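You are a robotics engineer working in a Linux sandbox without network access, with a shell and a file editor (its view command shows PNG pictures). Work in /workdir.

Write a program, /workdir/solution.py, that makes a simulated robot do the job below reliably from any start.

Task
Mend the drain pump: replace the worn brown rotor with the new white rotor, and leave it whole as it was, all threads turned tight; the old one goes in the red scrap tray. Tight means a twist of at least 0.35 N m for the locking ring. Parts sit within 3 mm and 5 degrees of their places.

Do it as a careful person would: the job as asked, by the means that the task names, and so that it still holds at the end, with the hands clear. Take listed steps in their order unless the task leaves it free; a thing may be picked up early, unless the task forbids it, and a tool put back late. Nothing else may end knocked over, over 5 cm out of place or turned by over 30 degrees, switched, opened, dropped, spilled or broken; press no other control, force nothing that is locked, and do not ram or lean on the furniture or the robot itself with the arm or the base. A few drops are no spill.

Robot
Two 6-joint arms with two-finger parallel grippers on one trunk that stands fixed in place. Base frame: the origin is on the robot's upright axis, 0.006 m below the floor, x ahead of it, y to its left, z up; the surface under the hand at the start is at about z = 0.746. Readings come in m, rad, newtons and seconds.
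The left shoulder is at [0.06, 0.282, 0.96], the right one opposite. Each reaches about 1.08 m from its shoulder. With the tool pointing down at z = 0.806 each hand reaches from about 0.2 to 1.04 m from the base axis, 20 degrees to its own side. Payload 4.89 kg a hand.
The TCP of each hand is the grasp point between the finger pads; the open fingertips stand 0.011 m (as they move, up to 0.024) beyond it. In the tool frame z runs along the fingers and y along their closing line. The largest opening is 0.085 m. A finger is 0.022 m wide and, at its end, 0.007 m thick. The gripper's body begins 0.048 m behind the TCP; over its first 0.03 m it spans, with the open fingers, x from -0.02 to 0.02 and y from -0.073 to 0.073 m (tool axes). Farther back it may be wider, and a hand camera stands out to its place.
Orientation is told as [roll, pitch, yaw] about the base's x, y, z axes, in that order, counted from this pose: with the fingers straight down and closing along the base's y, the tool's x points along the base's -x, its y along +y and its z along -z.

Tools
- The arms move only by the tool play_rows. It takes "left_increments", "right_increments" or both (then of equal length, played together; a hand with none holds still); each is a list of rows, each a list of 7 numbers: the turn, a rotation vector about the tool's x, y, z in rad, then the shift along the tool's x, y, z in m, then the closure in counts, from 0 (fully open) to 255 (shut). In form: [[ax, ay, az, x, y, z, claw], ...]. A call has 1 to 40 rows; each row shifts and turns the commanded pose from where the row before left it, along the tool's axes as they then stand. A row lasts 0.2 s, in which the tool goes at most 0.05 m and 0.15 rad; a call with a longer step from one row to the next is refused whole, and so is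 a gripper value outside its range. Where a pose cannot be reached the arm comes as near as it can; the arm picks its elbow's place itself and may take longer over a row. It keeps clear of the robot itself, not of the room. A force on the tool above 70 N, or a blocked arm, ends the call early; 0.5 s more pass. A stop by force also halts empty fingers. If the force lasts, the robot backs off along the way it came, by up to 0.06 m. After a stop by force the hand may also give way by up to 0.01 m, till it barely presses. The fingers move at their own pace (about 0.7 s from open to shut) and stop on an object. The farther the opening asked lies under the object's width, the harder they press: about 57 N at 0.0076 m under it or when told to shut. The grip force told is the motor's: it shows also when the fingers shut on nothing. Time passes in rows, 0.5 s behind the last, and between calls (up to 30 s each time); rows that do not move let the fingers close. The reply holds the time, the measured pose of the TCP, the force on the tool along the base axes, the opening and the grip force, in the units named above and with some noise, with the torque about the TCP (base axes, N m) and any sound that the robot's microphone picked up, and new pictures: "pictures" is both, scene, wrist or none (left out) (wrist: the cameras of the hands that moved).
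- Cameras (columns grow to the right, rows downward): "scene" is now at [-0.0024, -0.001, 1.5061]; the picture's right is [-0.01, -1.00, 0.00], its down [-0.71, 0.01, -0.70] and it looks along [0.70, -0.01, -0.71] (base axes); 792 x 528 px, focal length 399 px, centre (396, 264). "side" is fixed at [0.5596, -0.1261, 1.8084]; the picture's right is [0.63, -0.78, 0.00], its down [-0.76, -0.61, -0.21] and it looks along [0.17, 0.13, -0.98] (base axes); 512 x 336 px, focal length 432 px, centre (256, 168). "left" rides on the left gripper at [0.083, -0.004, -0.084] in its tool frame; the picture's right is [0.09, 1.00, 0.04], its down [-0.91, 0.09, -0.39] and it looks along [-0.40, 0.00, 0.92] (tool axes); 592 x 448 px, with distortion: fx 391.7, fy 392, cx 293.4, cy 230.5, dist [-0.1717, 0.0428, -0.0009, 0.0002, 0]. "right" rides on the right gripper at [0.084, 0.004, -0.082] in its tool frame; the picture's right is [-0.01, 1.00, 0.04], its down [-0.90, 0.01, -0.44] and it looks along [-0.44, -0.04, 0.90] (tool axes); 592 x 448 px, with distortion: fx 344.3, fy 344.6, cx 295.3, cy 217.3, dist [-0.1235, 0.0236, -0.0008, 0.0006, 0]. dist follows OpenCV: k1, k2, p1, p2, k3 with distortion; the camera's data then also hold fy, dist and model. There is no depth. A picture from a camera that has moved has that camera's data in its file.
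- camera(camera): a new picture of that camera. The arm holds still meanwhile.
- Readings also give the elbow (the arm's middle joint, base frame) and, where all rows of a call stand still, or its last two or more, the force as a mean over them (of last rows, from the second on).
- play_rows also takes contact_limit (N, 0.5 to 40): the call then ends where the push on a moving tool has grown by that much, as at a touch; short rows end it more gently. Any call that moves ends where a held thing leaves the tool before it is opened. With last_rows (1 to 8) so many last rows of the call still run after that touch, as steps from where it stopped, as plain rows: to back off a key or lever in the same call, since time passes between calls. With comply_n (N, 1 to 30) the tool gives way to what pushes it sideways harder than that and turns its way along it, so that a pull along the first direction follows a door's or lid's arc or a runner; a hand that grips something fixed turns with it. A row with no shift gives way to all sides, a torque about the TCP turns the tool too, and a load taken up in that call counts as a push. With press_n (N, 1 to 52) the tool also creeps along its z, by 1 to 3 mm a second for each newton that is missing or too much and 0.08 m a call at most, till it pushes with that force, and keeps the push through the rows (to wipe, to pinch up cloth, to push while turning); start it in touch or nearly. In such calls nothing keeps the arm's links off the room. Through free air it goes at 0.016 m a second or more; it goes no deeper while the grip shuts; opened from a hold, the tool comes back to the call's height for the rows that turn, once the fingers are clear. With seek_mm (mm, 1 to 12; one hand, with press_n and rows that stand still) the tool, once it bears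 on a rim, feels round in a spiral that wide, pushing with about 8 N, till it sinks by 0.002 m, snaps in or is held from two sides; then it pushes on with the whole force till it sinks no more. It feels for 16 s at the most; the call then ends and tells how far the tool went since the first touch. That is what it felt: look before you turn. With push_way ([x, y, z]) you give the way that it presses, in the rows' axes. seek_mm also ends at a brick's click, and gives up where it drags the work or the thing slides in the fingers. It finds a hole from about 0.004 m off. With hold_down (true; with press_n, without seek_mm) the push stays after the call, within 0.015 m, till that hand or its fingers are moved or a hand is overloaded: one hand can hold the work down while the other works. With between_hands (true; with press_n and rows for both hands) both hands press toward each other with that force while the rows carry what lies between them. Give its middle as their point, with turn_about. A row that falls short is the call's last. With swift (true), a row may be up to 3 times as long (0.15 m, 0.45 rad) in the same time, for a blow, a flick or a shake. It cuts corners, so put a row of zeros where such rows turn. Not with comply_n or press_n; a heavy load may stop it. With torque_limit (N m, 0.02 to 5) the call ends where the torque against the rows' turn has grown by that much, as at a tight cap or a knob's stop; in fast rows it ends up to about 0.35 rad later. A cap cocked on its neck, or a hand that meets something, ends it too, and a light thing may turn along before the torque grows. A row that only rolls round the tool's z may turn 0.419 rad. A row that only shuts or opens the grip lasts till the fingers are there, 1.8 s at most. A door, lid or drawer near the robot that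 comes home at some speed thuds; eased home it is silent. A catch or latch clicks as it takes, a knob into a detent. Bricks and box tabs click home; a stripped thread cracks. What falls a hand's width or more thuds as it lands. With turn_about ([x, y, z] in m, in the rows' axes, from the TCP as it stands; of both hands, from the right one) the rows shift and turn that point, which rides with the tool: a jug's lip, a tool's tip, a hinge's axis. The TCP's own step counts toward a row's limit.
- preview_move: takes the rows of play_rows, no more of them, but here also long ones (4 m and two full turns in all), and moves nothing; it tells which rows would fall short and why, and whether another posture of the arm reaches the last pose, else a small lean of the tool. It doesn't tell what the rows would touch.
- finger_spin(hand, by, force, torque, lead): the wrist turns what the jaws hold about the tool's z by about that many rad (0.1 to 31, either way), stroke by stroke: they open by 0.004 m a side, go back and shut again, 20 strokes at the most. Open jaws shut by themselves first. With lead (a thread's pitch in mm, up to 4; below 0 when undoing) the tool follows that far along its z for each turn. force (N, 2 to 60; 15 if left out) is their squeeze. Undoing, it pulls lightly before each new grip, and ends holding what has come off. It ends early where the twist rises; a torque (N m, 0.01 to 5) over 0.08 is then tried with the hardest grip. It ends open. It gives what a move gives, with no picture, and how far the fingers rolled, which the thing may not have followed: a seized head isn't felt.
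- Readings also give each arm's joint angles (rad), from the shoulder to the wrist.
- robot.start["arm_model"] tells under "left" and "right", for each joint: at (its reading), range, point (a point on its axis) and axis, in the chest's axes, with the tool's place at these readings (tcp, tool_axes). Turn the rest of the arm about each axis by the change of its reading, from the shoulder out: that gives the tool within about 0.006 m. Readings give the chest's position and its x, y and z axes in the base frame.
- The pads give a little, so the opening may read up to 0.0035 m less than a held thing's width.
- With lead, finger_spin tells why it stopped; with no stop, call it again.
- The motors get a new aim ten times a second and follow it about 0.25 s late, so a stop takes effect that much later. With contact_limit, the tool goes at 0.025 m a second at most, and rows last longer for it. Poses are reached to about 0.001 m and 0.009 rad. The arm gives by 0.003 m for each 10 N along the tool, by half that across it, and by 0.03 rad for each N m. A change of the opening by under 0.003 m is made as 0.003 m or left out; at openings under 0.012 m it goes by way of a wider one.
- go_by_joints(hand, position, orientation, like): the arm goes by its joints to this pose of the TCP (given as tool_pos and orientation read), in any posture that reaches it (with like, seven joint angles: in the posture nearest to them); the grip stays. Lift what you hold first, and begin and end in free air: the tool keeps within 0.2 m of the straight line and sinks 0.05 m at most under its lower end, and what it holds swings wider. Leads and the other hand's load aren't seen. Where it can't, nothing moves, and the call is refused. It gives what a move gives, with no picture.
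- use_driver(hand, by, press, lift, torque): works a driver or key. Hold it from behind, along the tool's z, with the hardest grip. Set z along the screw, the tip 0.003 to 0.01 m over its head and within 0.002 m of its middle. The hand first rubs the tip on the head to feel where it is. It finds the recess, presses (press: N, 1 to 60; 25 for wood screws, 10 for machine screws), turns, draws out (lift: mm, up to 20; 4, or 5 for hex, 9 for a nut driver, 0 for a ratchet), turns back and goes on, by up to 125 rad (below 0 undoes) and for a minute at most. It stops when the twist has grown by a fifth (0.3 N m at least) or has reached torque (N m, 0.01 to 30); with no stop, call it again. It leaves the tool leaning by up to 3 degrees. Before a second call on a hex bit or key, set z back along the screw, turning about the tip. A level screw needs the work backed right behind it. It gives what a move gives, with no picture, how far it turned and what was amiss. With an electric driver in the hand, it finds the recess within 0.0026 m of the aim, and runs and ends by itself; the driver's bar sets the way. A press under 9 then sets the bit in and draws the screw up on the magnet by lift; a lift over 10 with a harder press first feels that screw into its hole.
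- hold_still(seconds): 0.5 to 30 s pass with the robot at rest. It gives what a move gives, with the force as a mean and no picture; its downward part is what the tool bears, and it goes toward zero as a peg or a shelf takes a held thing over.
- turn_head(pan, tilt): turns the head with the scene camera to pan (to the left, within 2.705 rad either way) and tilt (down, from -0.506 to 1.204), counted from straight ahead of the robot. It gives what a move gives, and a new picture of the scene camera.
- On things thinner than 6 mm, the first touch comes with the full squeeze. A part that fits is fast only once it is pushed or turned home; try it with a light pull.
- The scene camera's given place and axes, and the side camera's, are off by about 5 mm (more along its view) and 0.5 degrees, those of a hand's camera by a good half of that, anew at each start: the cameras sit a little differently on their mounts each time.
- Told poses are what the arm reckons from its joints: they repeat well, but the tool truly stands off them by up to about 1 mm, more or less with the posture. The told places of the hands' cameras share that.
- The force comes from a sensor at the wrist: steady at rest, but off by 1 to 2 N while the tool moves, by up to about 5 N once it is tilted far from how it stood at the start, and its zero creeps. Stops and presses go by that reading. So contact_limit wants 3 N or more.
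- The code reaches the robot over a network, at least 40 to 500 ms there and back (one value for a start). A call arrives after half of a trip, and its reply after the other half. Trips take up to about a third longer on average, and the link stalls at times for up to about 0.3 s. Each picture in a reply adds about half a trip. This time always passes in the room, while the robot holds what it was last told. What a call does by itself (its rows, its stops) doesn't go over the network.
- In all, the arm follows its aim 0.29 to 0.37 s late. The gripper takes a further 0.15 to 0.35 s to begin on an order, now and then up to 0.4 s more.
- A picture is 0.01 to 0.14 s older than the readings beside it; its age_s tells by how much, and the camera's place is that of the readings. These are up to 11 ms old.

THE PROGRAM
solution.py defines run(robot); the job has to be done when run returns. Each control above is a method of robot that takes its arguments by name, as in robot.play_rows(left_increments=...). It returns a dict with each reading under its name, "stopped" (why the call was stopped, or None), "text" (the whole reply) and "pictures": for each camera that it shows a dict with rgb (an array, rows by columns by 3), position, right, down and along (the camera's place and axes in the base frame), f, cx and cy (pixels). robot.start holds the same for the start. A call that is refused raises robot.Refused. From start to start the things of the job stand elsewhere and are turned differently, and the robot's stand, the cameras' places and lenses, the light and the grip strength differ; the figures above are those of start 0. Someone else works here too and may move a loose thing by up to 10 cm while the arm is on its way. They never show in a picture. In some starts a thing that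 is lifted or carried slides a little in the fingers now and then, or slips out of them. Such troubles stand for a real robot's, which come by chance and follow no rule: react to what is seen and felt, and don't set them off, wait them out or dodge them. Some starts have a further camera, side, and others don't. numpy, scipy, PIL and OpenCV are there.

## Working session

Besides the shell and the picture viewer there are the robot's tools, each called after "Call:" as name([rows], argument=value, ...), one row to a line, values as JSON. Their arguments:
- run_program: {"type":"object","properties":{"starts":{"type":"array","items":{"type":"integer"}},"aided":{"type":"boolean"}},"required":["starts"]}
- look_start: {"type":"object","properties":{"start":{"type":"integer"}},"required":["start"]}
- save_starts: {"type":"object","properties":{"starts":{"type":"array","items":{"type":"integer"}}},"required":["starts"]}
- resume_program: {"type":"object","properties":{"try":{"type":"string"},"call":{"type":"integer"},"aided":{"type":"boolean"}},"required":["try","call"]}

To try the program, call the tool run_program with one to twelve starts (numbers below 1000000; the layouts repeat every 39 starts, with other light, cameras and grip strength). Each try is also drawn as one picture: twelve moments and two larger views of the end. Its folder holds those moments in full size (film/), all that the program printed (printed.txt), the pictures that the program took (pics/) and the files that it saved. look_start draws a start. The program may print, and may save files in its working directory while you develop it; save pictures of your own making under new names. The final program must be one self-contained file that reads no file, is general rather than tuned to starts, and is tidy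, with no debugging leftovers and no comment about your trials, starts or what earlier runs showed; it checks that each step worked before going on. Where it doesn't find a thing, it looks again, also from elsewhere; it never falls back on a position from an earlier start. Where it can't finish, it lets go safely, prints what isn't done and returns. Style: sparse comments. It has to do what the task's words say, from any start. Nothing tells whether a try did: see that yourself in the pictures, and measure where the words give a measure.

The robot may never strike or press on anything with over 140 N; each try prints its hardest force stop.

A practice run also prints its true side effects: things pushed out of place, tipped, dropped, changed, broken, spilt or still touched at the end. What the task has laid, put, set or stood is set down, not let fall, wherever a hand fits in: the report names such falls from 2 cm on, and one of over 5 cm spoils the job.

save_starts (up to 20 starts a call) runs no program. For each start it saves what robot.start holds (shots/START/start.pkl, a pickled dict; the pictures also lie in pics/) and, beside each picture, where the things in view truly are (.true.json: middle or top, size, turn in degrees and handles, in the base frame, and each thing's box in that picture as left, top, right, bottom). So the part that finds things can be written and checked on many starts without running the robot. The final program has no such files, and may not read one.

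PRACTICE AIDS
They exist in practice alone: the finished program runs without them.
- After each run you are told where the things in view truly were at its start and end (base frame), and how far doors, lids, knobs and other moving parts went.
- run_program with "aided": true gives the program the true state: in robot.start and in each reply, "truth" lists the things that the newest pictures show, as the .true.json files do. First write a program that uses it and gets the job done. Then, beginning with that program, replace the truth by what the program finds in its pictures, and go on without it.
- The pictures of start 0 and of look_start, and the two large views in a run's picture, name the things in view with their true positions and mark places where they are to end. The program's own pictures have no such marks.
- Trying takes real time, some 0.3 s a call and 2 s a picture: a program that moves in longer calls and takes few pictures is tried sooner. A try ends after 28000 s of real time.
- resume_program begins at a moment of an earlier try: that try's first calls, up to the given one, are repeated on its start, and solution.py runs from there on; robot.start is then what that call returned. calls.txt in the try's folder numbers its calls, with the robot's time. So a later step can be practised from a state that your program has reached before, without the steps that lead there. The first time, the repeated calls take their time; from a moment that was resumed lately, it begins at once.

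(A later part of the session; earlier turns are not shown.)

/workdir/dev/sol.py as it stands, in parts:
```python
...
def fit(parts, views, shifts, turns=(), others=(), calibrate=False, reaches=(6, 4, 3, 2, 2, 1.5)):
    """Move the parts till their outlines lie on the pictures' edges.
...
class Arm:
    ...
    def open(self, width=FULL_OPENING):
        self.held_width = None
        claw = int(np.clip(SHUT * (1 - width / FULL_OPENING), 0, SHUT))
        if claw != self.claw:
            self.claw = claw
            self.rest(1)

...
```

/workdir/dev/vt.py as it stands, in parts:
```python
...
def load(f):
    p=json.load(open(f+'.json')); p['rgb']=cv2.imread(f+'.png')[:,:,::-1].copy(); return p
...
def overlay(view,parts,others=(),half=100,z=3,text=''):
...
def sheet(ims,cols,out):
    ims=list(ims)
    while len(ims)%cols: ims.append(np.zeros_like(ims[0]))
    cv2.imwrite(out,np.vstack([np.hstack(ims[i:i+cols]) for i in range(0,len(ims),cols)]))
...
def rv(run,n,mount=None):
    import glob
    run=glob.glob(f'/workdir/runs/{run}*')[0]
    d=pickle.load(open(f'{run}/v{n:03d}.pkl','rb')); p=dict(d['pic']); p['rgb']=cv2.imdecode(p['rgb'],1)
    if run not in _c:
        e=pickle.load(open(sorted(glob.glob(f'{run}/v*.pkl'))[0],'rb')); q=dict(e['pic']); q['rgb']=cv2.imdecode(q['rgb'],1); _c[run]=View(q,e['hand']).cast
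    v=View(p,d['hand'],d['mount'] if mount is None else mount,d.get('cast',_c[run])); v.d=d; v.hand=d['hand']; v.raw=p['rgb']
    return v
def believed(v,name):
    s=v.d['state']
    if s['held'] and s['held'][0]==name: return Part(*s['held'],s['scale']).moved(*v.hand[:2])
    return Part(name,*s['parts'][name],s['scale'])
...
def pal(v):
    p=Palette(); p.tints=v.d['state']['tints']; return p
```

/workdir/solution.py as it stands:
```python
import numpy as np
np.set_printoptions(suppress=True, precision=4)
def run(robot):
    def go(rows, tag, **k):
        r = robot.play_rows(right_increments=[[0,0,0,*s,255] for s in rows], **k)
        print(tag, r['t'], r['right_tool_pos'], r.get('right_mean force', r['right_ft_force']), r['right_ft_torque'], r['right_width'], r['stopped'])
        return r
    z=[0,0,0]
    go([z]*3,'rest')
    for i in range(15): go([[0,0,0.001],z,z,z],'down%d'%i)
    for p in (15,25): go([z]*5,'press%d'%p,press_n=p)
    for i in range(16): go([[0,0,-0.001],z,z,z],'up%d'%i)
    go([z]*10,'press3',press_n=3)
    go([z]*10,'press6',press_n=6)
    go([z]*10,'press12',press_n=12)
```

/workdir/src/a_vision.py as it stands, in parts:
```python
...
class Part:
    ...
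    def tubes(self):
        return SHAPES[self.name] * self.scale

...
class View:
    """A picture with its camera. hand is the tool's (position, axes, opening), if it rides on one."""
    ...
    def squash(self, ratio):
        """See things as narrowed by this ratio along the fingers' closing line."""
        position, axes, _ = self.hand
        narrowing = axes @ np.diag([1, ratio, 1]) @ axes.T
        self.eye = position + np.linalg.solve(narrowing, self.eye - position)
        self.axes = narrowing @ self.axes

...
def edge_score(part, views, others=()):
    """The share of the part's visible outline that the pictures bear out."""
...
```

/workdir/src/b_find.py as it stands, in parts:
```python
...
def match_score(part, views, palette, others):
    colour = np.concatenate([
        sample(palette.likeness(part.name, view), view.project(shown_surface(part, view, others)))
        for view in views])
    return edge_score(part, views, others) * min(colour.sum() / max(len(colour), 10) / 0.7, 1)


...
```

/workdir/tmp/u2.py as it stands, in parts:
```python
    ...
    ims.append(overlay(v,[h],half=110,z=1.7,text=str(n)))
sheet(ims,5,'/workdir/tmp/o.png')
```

```bash
cd /workdir; for d in runs/013_start0 runs/014_start{13,18,19,32}; do echo "### $d"; sed -n '/== screw/,/== check/p' $d/printed.txt | grep -v "confirm\|  T \|changed by\|spin 0.03\|spin -" | cut -c1-175 | head -44; done
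```

```text
### runs/013_start0
[ 498.1 c231 v75] == screw the locking ring tight cpu 9.7
[ 508.6 c235 v77] examine ring mid [ 0.6611 -0.1736  0.7556] tilt 0.0  ERR [-0.9 -0.6 -0.4] truetilt 0 yaw 148.0 best 0.75 of 2 first [0.75, 0.75]
[ 517.2 c240 v79] took ring slant 0 tilt 0 roll -0.08 w 0.062 0.0617 in hand [-0.5 -0.2 21.2] F [ 0.06 -0.24  0.87]
[ 519.5 c242 v80] hold ring mid [ 0.6606 -0.1738  0.7845] tilt 0.1  ERR [-0.4  0.2 -0.5] truetilt 0 yaw 148.0 in hand [-0.4 -0.1 21.6] [0.1 0.1] best 0.72 of 1 first [0.72]
[ 525.4 c244 v81] hold ring mid [ 0.7596 -0.0417  0.9029] tilt 0.2  ERR [-0.4  0.3 -1.1] truetilt 0 yaw 148.0 in hand [-0.2  0.1 22. ] [0.2 0.1] best 0.71 of 1 first [0.71]
[ 530.7 c246 v81] feel False -44.1 [ 0.7586 -0.0417  0.8715] F [-0.3  0.  -0.3]
[ 533.4 c247 v81] feel True -15.3 [ 0.7587 -0.0417  0.8599] F [-0.3  0.2  0.1]
[ 533.4 c247 v81] let go ring [ 0.7588 -0.0416  0.8379] F [-0.3  0.2  0.1]
[ 545.4 c254 v83] examine ring mid [ 0.7586 -0.0418  0.8474] tilt 0.0  ERR [-0.4 -0.8 -0.6] truetilt 0 yaw 148.0 best 0.77 of 2 first [0.77, 0.77]
[ 558.9 c259 v85] took ring slant 0 tilt 0 roll -2.8 w 0.0611 0.0617 in hand [-0.1  0.3 21.1] F [-0.03 -0.02  0.19]
[ 567.5 c260 v85] spin 5.61 roll 2.802 [ 0.7587 -0.0416  0.8574] F [-1.2 -0.2  3.7] T [-0.05 -0.04  0.05] 0.0611
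[ 587.8 c266 v85] spin 5.61 roll 2.805 [ 0.7582 -0.0419  0.8578] F [ 1.4  1.9 -2.3] T [0.12 0.   0.01] 0.0617
[ 606.9 c271 v85] spin 5.61 roll 2.804 [ 0.7583 -0.0414  0.8557] F [ 1.2  0.1 -2. ] T [ 0.09 -0.04 -0.01] 0.062
[ 620.2 c276 v85]    ! stopped in row 14 (right hand): the torque grew by the amount asked
[ 620.2 c276 v85] spin 5.61 roll -0.98 [ 0.7588 -0.0416  0.8538] F [-0.7  0.5  0.5] T [-0.04 -0.78 -0.57] 0.0617
[ 628.0 c283 v85] twist 0.51
[ 633.6 c288 v85] twist 0.62
[ 633.6 c288 v85] let go ring [ 0.7586 -0.0416  0.8324] F [-0.97 -0.76  0.7 ]
[ 648.1 c295 v87] examine ring mid [ 0.7591 -0.0417  0.8407] tilt 0.0  ERR [ 0.1 -0.7 -1.3] truetilt 0 yaw 155.0 best 0.77 of 2 first [0.77, 0.77]
[ 648.1 c295 v87] == check the scrap tray cpu 11.0
### runs/014_start13
[ 362.6 c182 v57] == screw the locking ring tight cpu 9.3
[ 370.9 c186 v59] examine ring mid [ 0.7304 -0.1611  0.7412] tilt 0.0  ERR [ 0.4 -0.1  0.2] truetilt 0 yaw 150.0 best 0.87 of 2 first [0.87, 0.87]
[ 379.3 c192 v61] took ring slant 0 tilt 0 roll -0.08 w 0.0592 0.0588 in hand [-0.8  0.3 21.7] F [-0.19  0.4   0.51]
[ 381.5 c194 v62] hold ring mid [ 0.7304 -0.1614  0.7712] tilt 0.3  ERR [-0.6  0.6  0.2] truetilt 0 yaw 150.0 in hand [-0.7  0.1 21.7] [0.1 0.1] best 0.84 of 1 first [0.84]
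[ 386.9 c196 v63] hold ring mid [ 0.8424 -0.0459  0.8826] tilt 0.2  ERR [ 0.4  0.1 -0.4] truetilt 0 yaw 150.0 in hand [-0.7  0.2 21.6] [0.2 0. ] best 0.79 of 1 first [0.79]
[ 391.2 c198 v63] feel False -42.5 [ 0.842  -0.0461  0.8543] F [0.6 0.1 0.3]
[ 393.9 c199 v63] feel True -16.0 [ 0.8416 -0.0457  0.8416] F [-0.8  1.5  0.7]
[ 393.9 c199 v63] let go ring [ 0.8421 -0.0453  0.82  ] F [-0.8  1.5  0.7]
[ 405.0 c206 v65] examine ring mid [ 0.8421 -0.0455  0.8287] tilt 0.0  ERR [ 0.1  0.5 -0.3] truetilt 0 yaw 150.0 best 0.82 of 2 first [0.82, 0.82]
[ 418.4 c212 v67] took ring slant 0 tilt 0 roll -2.8 w 0.0589 0.0588 in hand [-0.2 -0.  22.4] F [ 0.09 -0.06  0.49]
[ 431.3 c214 v67] spin 5.61 roll 2.804 [ 0.8424 -0.045   0.8402] F [-0.8 -0.5  5.3] T [-0.04  0.1   0.02] 0.0589
[ 453.0 c220 v67] spin 5.61 roll 2.808 [ 0.8422 -0.0451  0.8381] F [1.  0.2 0.3] T [-0.25  0.08  0.04] 0.0579
[ 474.0 c226 v67]    ! stopped in row 16 (right hand): the torque grew by the amount asked
[ 474.0 c226 v67] spin 5.61 roll 2.502 [ 0.8421 -0.0455  0.8367] F [ 2.3  2.  -0.2] T [-0.04  0.08 -0.61] 0.0589
[ 487.1 c236 v67] twist 0.32
[ 491.9 c241 v67] twist 0.47
[ 496.8 c246 v67] twist 0.42
[ 501.6 c251 v67] twist 0.54
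[ 506.4 c256 v67] twist 0.58
[ 511.1 c261 v67] twist 0.68
[ 511.1 c261 v67] let go ring [ 0.842  -0.0452  0.8141] F [-0.1   0.01  0.63]
[ 521.9 c268 v69] examine ring mid [ 0.8424 -0.0455  0.8236] tilt 0.0  ERR [-0.6  0.5  0.6] truetilt 0 yaw -83.0 best 0.85 of 2 first [0.85, 0.85]
[ 521.9 c268 v69] == check the scrap tray cpu 10.6
### runs/014_start18
[ 478.6 c228 v67] == screw the locking ring tight cpu 10.8
[ 486.9 c232 v69] examine ring mid [ 0.6202 -0.1686  0.7548] tilt 0.0  ERR [-0.8  0.4  0.8] truetilt 0 yaw 162.0 best 0.83 of 2 first [0.83, 0.83]
[ 495.8 c238 v71] took ring slant 0 tilt 0 roll -0.06 w 0.0564 0.0569 in hand [-0.4  0.  22.3] F [0.43 0.52 0.03]
[ 497.9 c240 v72] hold ring mid [ 0.6201 -0.1687  0.7846] tilt 0.2  ERR [0.1 0.3 0.6] truetilt 0 yaw 162.0 in hand [-0.3  0.2 22.4] [ 0.5 -0.3] best 0.83 of 1 first [0.83]
[ 503.3 c242 v73] hold ring mid [ 0.7522 -0.0819  0.8928] tilt 0.2  ERR [ 0.2  0.1 -0.2] truetilt 0 yaw 162.0 in hand [-0.7 -0.3 22.3] [ 0.5 -0.4] best 0.79 of 1 first [0.79]
[ 507.6 c244 v73] feel False -41.3 [ 0.7508 -0.0808  0.8652] F [0.4 0.7 0.1]
[ 510.2 c245 v73] feel True -14.8 [ 0.7507 -0.0807  0.8563] F [0.3 0.4 0.7]
[ 510.2 c245 v73] let go ring [ 0.7513 -0.0809  0.8339] F [0.3 0.4 0.7]
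[ 522.0 c252 v75] examine ring NONE best 0.31 of 26 first [0.31, 0.3]
[ 535.6 c258 v78] examine ring mid [ 0.7541 -0.0775  0.8393] tilt 10.5  ERR [-0.9  0.5  0.3] truetilt 14 yaw 163.0 best 0.68 of 4 first [0.68, 0.31]
[ 544.5 c264 v80] took ring slant 8 tilt 2 roll -0.24 w 0.0576 0.0569 in hand [ 1.7  0.  23.6] F [0.14 0.53 0.29]
[ 547.6 c266 v81] hold ring mid [ 0.7542 -0.0776  0.8969] tilt 13.9  ERR [ 0.2  0.4 -0.1] truetilt 14 yaw 163.0 in hand [ 1.9 -0.4 23.6] [-11.1   1.1] best 0.78 of 1 first [0.
[ 549.5 c268 v82] hold ring mid [ 0.7513 -0.0814  0.8921] tilt 0.6  ERR [0.3 0.6 0.1] truetilt 1 yaw 164.0 in hand [ 2.4 -1.1 23.6] [-10.9   1.6] best 0.79 of 1 first [0.79]
[ 553.8 c270 v82] feel False -41.3 [ 0.7494 -0.0825  0.8671] F [ 0.2 -0.1 -0.3]
[ 556.2 c271 v82] feel True -15.4 [ 0.7497 -0.0821  0.8599] F [ 0.6  0.5 -0.5]
[ 573.9 c272 v82]    ! the right tool went since the first touch: [0.0004, -0.0001, -0.0001]
[ 573.9 c272 v82] seek [ 0.7503 -0.0824  0.8541] F [-0.32  0.2   6.38]
[ 575.2 c273 v82] feel True -2.4 [ 0.7503 -0.0824  0.8541] F [ 0.5  2.3 -0.5]
[ 575.2 c273 v82] let go ring [ 0.7522 -0.0813  0.8305] F [ 0.5  2.3 -0.5]
[ 587.3 c280 v84] examine ring mid [ 0.7518 -0.0805  0.8393] tilt 0.0  ERR [-0.2  0.5  0.3] truetilt 0 yaw 164.0 best 0.79 of 2 first [0.78, 0.79]
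[ 599.6 c285 v86] took ring slant 0 tilt 0 roll -2.8 w 0.0564 0.0569 in hand [-0.5 -0.3 22.3] F [-0.22  0.38  1.3 ]
[ 612.4 c287 v86] spin 5.61 roll 2.798 [ 0.7521 -0.0804  0.8513] F [-0.4 -1.1  4.5] T [ 0.2  -0.07  0.03] 0.0564
[ 634.2 c293 v86] spin 5.6 roll 2.803 [ 0.7524 -0.0809  0.8502] F [ 0.7 -0.2  0.5] T [-0.26 -0.1   0.02] 0.0571
[ 653.2 c298 v86]    ! stopped in row 13 (right hand): the torque grew by the amount asked
[ 653.2 c298 v86] spin 5.61 roll 2.212 [ 0.7519 -0.0807  0.8485] F [-2.5  0.7  0.5] T [-0.23 -0.15 -0.5 ] 0.0571
[ 664.1 c307 v86] twist 0.38
[ 668.7 c312 v86] twist 0.32
[ 673.5 c317 v86] twist 0.45
[ 678.1 c322 v86] twist 0.53
[ 683.0 c327 v86] twist 0.6
[ 683.0 c327 v86] let go ring [ 0.7517 -0.0809  0.8259] F [ 0.25 -0.16  0.  ]
[ 694.1 c334 v88] examine ring mid [ 0.7515 -0.0809  0.8345] tilt 0.0  ERR [-0.5  0.1  0.5] truetilt 0 yaw -50.0 best 0.75 of 2 first [0.75, 0.74]
[ 694.1 c334 v88] == check the scrap tray cpu 15.4
### runs/014_start19
[ 419.9 c182 v55] == screw the locking ring tight cpu 9.1
[ 429.3 c186 v57] examine ring mid [ 0.6847 -0.0022  0.7498] tilt 0.0  ERR [-0.3 -0.2  0.8] truetilt 0 yaw 161.0 best 0.86 of 2 first [0.86, 0.86]
[ 442.4 c194 v59] took ring slant 0 tilt 0 roll 0.11 w 0.054 0.0551 in hand [-0.4  0.1 23. ] F [ 1.08  0.06 -0.12]
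[ 444.7 c196 v60] hold ring mid [ 0.6849 -0.0024  0.7796] tilt 0.1  ERR [-0.1 -0.4  0.6] truetilt 0 yaw 161.0 in hand [-0.6  0.2 23.3] [-0.1 -0.1] best 0.81 of 1 first [0.81]
[ 450.4 c198 v61] hold ring mid [0.8015 0.1126 0.8861] tilt 0.4  ERR [ 0.5 -0.4  1.1] truetilt 0 yaw 161.0 in hand [-1.1  0.1 19.6] [ 0.2 -0. ] best 0.81 of 21 first [0.41, 0.
[ 455.8 c200 v61] feel False -40.3 [0.7993 0.1137 0.8543] F [0.6 0.1 0.1]
[ 458.1 c201 v61] feel True -15.0 [0.7996 0.1133 0.8475] F [ 1.   0.3 -0.1]
[ 476.0 c202 v61]    ! the left tool went since the first touch: [0.0004, -0.0003, 0.0]
[ 476.0 c202 v61] seek [0.7998 0.113  0.8432] F [-0.19 -0.17  6.21]
[ 477.5 c203 v61] feel True -3.9 [0.7998 0.1131 0.8432] F [-0.1  0.4  0.9]
[ 477.5 c203 v61] let go ring [0.8008 0.1126 0.8236] F [-0.1  0.4  0.9]
[ 489.4 c210 v63] examine ring mid [0.8002 0.113  0.832 ] tilt 0.0  ERR [ 0.2 -0.   1. ] truetilt 0 yaw 161.0 best 0.85 of 2 first [0.85, 0.85]
[ 503.2 c215 v65] took ring slant 0 tilt 0 roll -2.8 w 0.0544 0.0551 in hand [-0.8 -0.1 22.6] F [1.04 0.18 0.03]
[ 516.4 c217 v65] spin 5.61 roll 2.803 [0.801  0.113  0.8448] F [-1.2  1.3  5.4] T [-0.23  0.16  0.03] 0.0544
[ 539.0 c223 v65] spin 5.61 roll 2.811 [0.8007 0.1129 0.8431] F [ 1.  -2.6  2.8] T [-0.62  0.12  0.  ] 0.0548
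[ 560.0 c228 v65] spin 5.61 roll 2.797 [0.8003 0.114  0.8415] F [ 0.9  0.7 -0.1] T [0.46 0.1  0.  ] 0.0552
[ 574.7 c232 v65]    ! stopped in row 31 (left hand): the torque grew by the amount asked
[ 574.7 c232 v65] spin 5.61 roll 0.065 [0.8001 0.1131 0.84  ] F [-0.6  0.5  1. ] T [ 0.2   0.16 -0.54] 0.0548
[ 582.5 c239 v65] twist 0.27
[ 588.1 c244 v65] twist 0.35
[ 593.6 c249 v65] twist 0.38
[ 599.2 c254 v65] twist 0.73
[ 599.2 c254 v65] let go ring [0.8002 0.1132 0.8177] F [ 0.98  0.57 -0.37]
[ 611.5 c261 v67] examine ring mid [0.8006 0.1132 0.8258] tilt 0.0  ERR [-0.4  0.2  0.8] truetilt 0 yaw 104.0 best 0.81 of 2 first [0.81, 0.81]
[ 611.5 c261 v67] == check the scrap tray cpu 10.8
### runs/014_start32
[ 436.4 c204 v64] == screw the locking ring tight cpu 10.1
[ 446.4 c208 v66] examine ring mid [ 0.6703 -0.0423  0.75  ] tilt 0.0  ERR [ 0.3 -0.3 -0. ] truetilt 0 yaw -138.0 best 0.84 of 2 first [0.84, 0.84]
[ 458.1 c216 v68] took ring slant 0 tilt 0 roll 0.05 w 0.0587 0.0587 in hand [ 0.4  0.2 21.9] F [ 0.71 -0.53  0.31]
[ 460.3 c218 v69] hold ring mid [ 0.6705 -0.0422  0.7794] tilt 0.2  ERR [ 0.5 -0.2  0.4] truetilt 0 yaw -138.0 in hand [ 0.2  0.  22.2] [0.3 0. ] best 0.79 of 1 first [0.79]
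[ 466.1 c220 v70] hold ring mid [0.7831 0.074  0.8912] tilt 0.3  ERR [0.1 0.  0.2] truetilt 0 yaw -138.0 in hand [ 0.2 -0.  22.5] [0.4 0. ] best 0.78 of 1 first [0.78]
[ 471.9 c223 v70] feel False -42.4 [0.7835 0.0736 0.863 ] F [ 1.  -0.6 -0.7]
[ 474.8 c224 v70] feel True -15.0 [0.783  0.0737 0.8518] F [-0.2  0.  -0.1]
[ 474.8 c224 v70] let go ring [0.7827 0.0739 0.8293] F [-0.2  0.  -0.1]
[ 486.4 c231 v72] examine ring mid [0.7823 0.0739 0.8381] tilt 0.0  ERR [ 0.3 -0.1  0.1] truetilt 0 yaw -138.0 best 0.83 of 2 first [0.83, 0.82]
[ 499.5 c236 v74] took ring slant 0 tilt 0 roll -2.8 w 0.058 0.0587 in hand [-0.6  0.2 22.2] F [ 0.71 -0.21  0.16]
[ 512.6 c238 v74] spin 5.61 roll 2.804 [0.7833 0.0738 0.8498] F [-0.1 -0.1  3.5] T [-0.15  0.16  0.07] 0.058
[ 534.4 c244 v74] spin 5.61 roll 2.796 [0.7818 0.0739 0.8479] F [ 0.7 -0.4  0. ] T [0.08 0.12 0.04] 0.0587
[ 555.1 c249 v74] spin 5.61 roll 2.801 [0.782  0.0739 0.8461] F [ 1.   0.  -0.5] T [0.04 0.16 0.06] 0.0587
[ 569.4 c253 v74]    ! stopped in row 31 (left hand): the torque grew by the amount asked
[ 569.4 c253 v74] spin 5.61 roll 0.018 [0.7828 0.074  0.8455] F [ 4.  -0.4 -0.8] T [-0.09  0.29 -0.45] 0.0583
[ 575.5 c259 v74] twist 0.32
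[ 581.6 c265 v74] twist 0.34
[ 586.7 c270 v74] twist 0.48
[ 591.9 c275 v74] twist 0.45
[ 597.2 c280 v74] twist 0.6
[ 602.4 c285 v74] twist 0.64
[ 602.4 c285 v74] let go ring [0.7829 0.0742 0.823 ] F [ 0.63 -0.76 -0.39]
[ 613.9 c292 v76] examine ring mid [0.7827 0.0738 0.8315] tilt 0.0  ERR [-0.3 -0.2 -0.5] truetilt 0 yaw 167.0 best 0.84 of 2 first [0.84, 0.84]
[ 613.9 c292 v76] == check the scrap tray cpu 11.5
```

```bash
cd /workdir && cat > tmp/exp2.py <<'E'
import numpy as np
def run(robot):
    print(robot.start['right_tool_pos'], robot.start['right_orientation'])
    r = robot.preview_move(right_increments=[[0,0,0,0,0,0.003,255]]*40); print(r['text'])
    r = robot.play_rows(right_increments=[[0,0,0,0,0,0.003,255]]*40, contact_limit=4)
    print(r['text']); print(r['stopped']); print([k for k in r])
    print(robot.start.get('arm_model',{}).get('right',{}).get('range'))
E
cp tmp/exp2.py solution.py
```

```text
(no output)
```

Call:
resume_program(try="014_start36", call=63, aided=true)

```text
start 36: the program ran to its end; ended at 167 s after 2 calls; force stops 0; side effects: pump ring is still touched; picture: runs/016_start36/film.png
truly, at the start (base frame, m): white rotor middle [0.647, -0.655, 0.792], turned 39.0 degrees; pump cover middle [0.592, -0.462, 0.857], turned -87.0 degrees; locking ring middle [0.592, -0.462, 0.841], turned -33.0 degrees; red scrap tray top [0.613, -0.281, 0.766], turned 92.0 degrees; pump motor middle [0.612, -0.472, 0.801], turned -87.0 degrees; pump work board middle [0.633, -0.46, 0.766], turned -87.0 degrees; long silver link middle [0.639, -0.004, 0.762], turned 137.0 degrees
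truly, at the end (base frame, m): white rotor middle [0.647, -0.655, 0.792], turned 39.0 degrees; pump cover middle [0.591, -0.462, 0.857], turned -87.0 degrees; locking ring middle [0.322, -0.438, 0.794], turned 3.0 degrees; red scrap tray top [0.613, -0.281, 0.766], turned 92.0 degrees; pump motor middle [0.611, -0.472, 0.801], turned -87.0 degrees; pump work board middle [0.633, -0.46, 0.766], turned -87.0 degrees; red scrap tray middle [0.613, -0.281, 0.776], turned 92.0 degrees
[0.322, -0.4386, 0.8692] [0.002, 0.0, -0.527]
right hand would fall short: row 24, 25, 26, 27, 28, 29, 30, 31, 32, 33, 34, 35, 36, 37, 38, 39, 40 (row 24: the arm would meet the robot's body; short by 0.003 m and 0.0 rad; no clear posture reaches the last pose from here; it does with the tool turned by [-0.227, 0.14, 0.0] rad about the base axes)
t: 166.4
left_tool_pos: [0.4003, 0.4414, 1.1102]
left_orientation: [0.005, -0.002, 0.466]
left_ft_force: [-0.8, -0.2, -0.3]
left_ft_torque: [0.04, -0.1, 0.01]
left_width: 0.0851
left_gripper_force: 0.0
left_joint angles: [-0.463, -0.433, 0.0, 1.988, 1.557, 1.576, 0.003]
left_elbow: [-0.096, 0.3342, 1.346]
right_tool_pos: [0.3217, -0.4384, 0.802]
right_orientation: [0.002, 0.0, -0.527]
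right_ft_force: [1.0, 0.1, -0.2]
right_ft_torque: [0.0, 0.13, 0.0]
right_width: 0.0588
right_gripper_force: 66.1
right_joint angles: [-0.607, -0.192, 0.0, 2.779, 2.587, 1.569, -0.08]
right_elbow: [-0.0019, -0.3681, 1.377]
right hand out of reach, approached as far as the arm can: row 24 (row 24: the arm would meet the robot's body; short by 0.003 m and 0.0 rad)
right joints allow a turn about the tool's z of: [2.967, -2.967]
chest position: [0.0001, 0.0, 0.9602]
chest axes: [[1.0, 0.0, 0.0], [0.0, 1.0, 0.0], [0.0, 0.0, 1.0]]
head pan, tilt: [-0.585, 0.771]
None
['stopped', 'text', 't', 'left_tool_pos', 'left_orientation', 'left_ft_force', 'left_ft_torque', 'left_width', 'left_gripper_force', 'left_joint angles', 'left_elbow', 'right_tool_pos', 'right_orientation', 'right_ft_force', 'right_ft_torque', 'right_width', 'right_gripper_force', 'right_joint angles', 'right_elbow', 'right hand out of reach, approached as far as the arm can', "right joints allow a turn about the tool's z of", 'chest position', 'chest axes', 'head pan, tilt', 'truth', 'pictures']
[[-2.96706, 2.96706], [-1.65806, 1.95477], [0.0, 0.0], [0.03491, 2.86234], [-1.15192, 4.76475], [-2.96706, 2.96706], [-3.05433, 3.05433]]
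```

```bash
cd /workdir/dev && cat > ../tmp/u3.py <<'E'
from vt import *
ims=[]
for run,n in (('014_start1',52),('014_start1',53),('014_start1',54),('013_start0',73)):
    v=rv(run+'/',n) if 0 else None
    import vt
    d=pickle.load(open(f'/workdir/runs/{run}/v{n:03d}.pkl','rb')); p=dict(d['pic']); p['rgb']=cv2.imdecode(p['rgb'],1)
    v=View(p,d['hand'],d['mount'],d['cast']); v.d=d
    e=believed(v,'cover'); v.squash(np.clip(0.01 + d['hand'][2] / 2 / e.tubes[-1, 1], 0.9, 1))
    x,y,z=d['hand'][1].T
    print(n,'unchanged',match_score(e,[v],pal(v),()),edge_score(e,[v]))
    ims.append(overlay(v,[e],half=110,z=2.2,text=str(n)))
    for r in ((6,4,3,2,2,1.5),(3,2,1.5),(2,1.5)):
        s,=fit([e],[v],[0.003 * x, 0.0007 * y, 0.003 * z], [0.01 * x, 0.1 * y],reaches=r)
        print('   ',r,match_score(s,[v],pal(v),()),edge_score(s,[v]),np.degrees(s.tilt),(s.foot-e.foot)*1000)
sheet(ims,4,'/workdir/tmp/o.png')
E
./py ../tmp/u3.py
```

```text
52 unchanged 0.6988347410688905 0.6988347410688905
    (6, 4, 3, 2, 2, 1.5) 0.7509290637650489 0.7509290637650489 0.08588651762961307 [0.0748 0.1305 0.221 ]
    (3, 2, 1.5) 0.7510650519551769 0.7510650519551769 0.08507416239609897 [0.0749 0.133  0.2185]
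    (2, 1.5) 0.7516761939818101 0.7516761939818101 0.08273259879043143 [0.0732 0.1281 0.2202]
53 unchanged 0.27977230410727627 0.27977230410727627
    (6, 4, 3, 2, 2, 1.5) 0.41680930909536906 0.41680930909536906 4.325540574383628 [0.5466 0.3893 3.6039]
    (3, 2, 1.5) 0.46576451292099796 0.46576451292099796 3.367621509966848 [-0.1879 -0.4663  3.732 ]
    (2, 1.5) 0.30364413996914313 0.30364413996914313 1.3408852660801176 [-0.3863 -0.4961  1.5836]
54 unchanged 0.6618104375143308 0.6618104375143308
    (6, 4, 3, 2, 2, 1.5) 0.7111122212451113 0.7111122212451113 0.7020134471595334 [-0.5095 -0.3102  0.23  ]
    (3, 2, 1.5) 0.7105239598457915 0.7105239598457915 0.6880107887718253 [-0.5122 -0.3114  0.2425]
    (2, 1.5) 0.7115885405475401 0.7115885405475401 0.6834136877277694 [-0.4895 -0.2942  0.2315]
73 unchanged 0.6697965418378466 0.6697965418378466
    (6, 4, 3, 2, 2, 1.5) 0.6947406434004413 0.6947406434004413 0.2775563939892302 [-0.0501 -0.1373  0.0363]
    (3, 2, 1.5) 0.6940784863940994 0.6940784863940994 0.2806609580542218 [-0.0533 -0.1372  0.0448]
    (2, 1.5) 0.6944083758377639 0.6944083758377639 0.28263581406483695 [-0.0545 -0.1381  0.0477]
```

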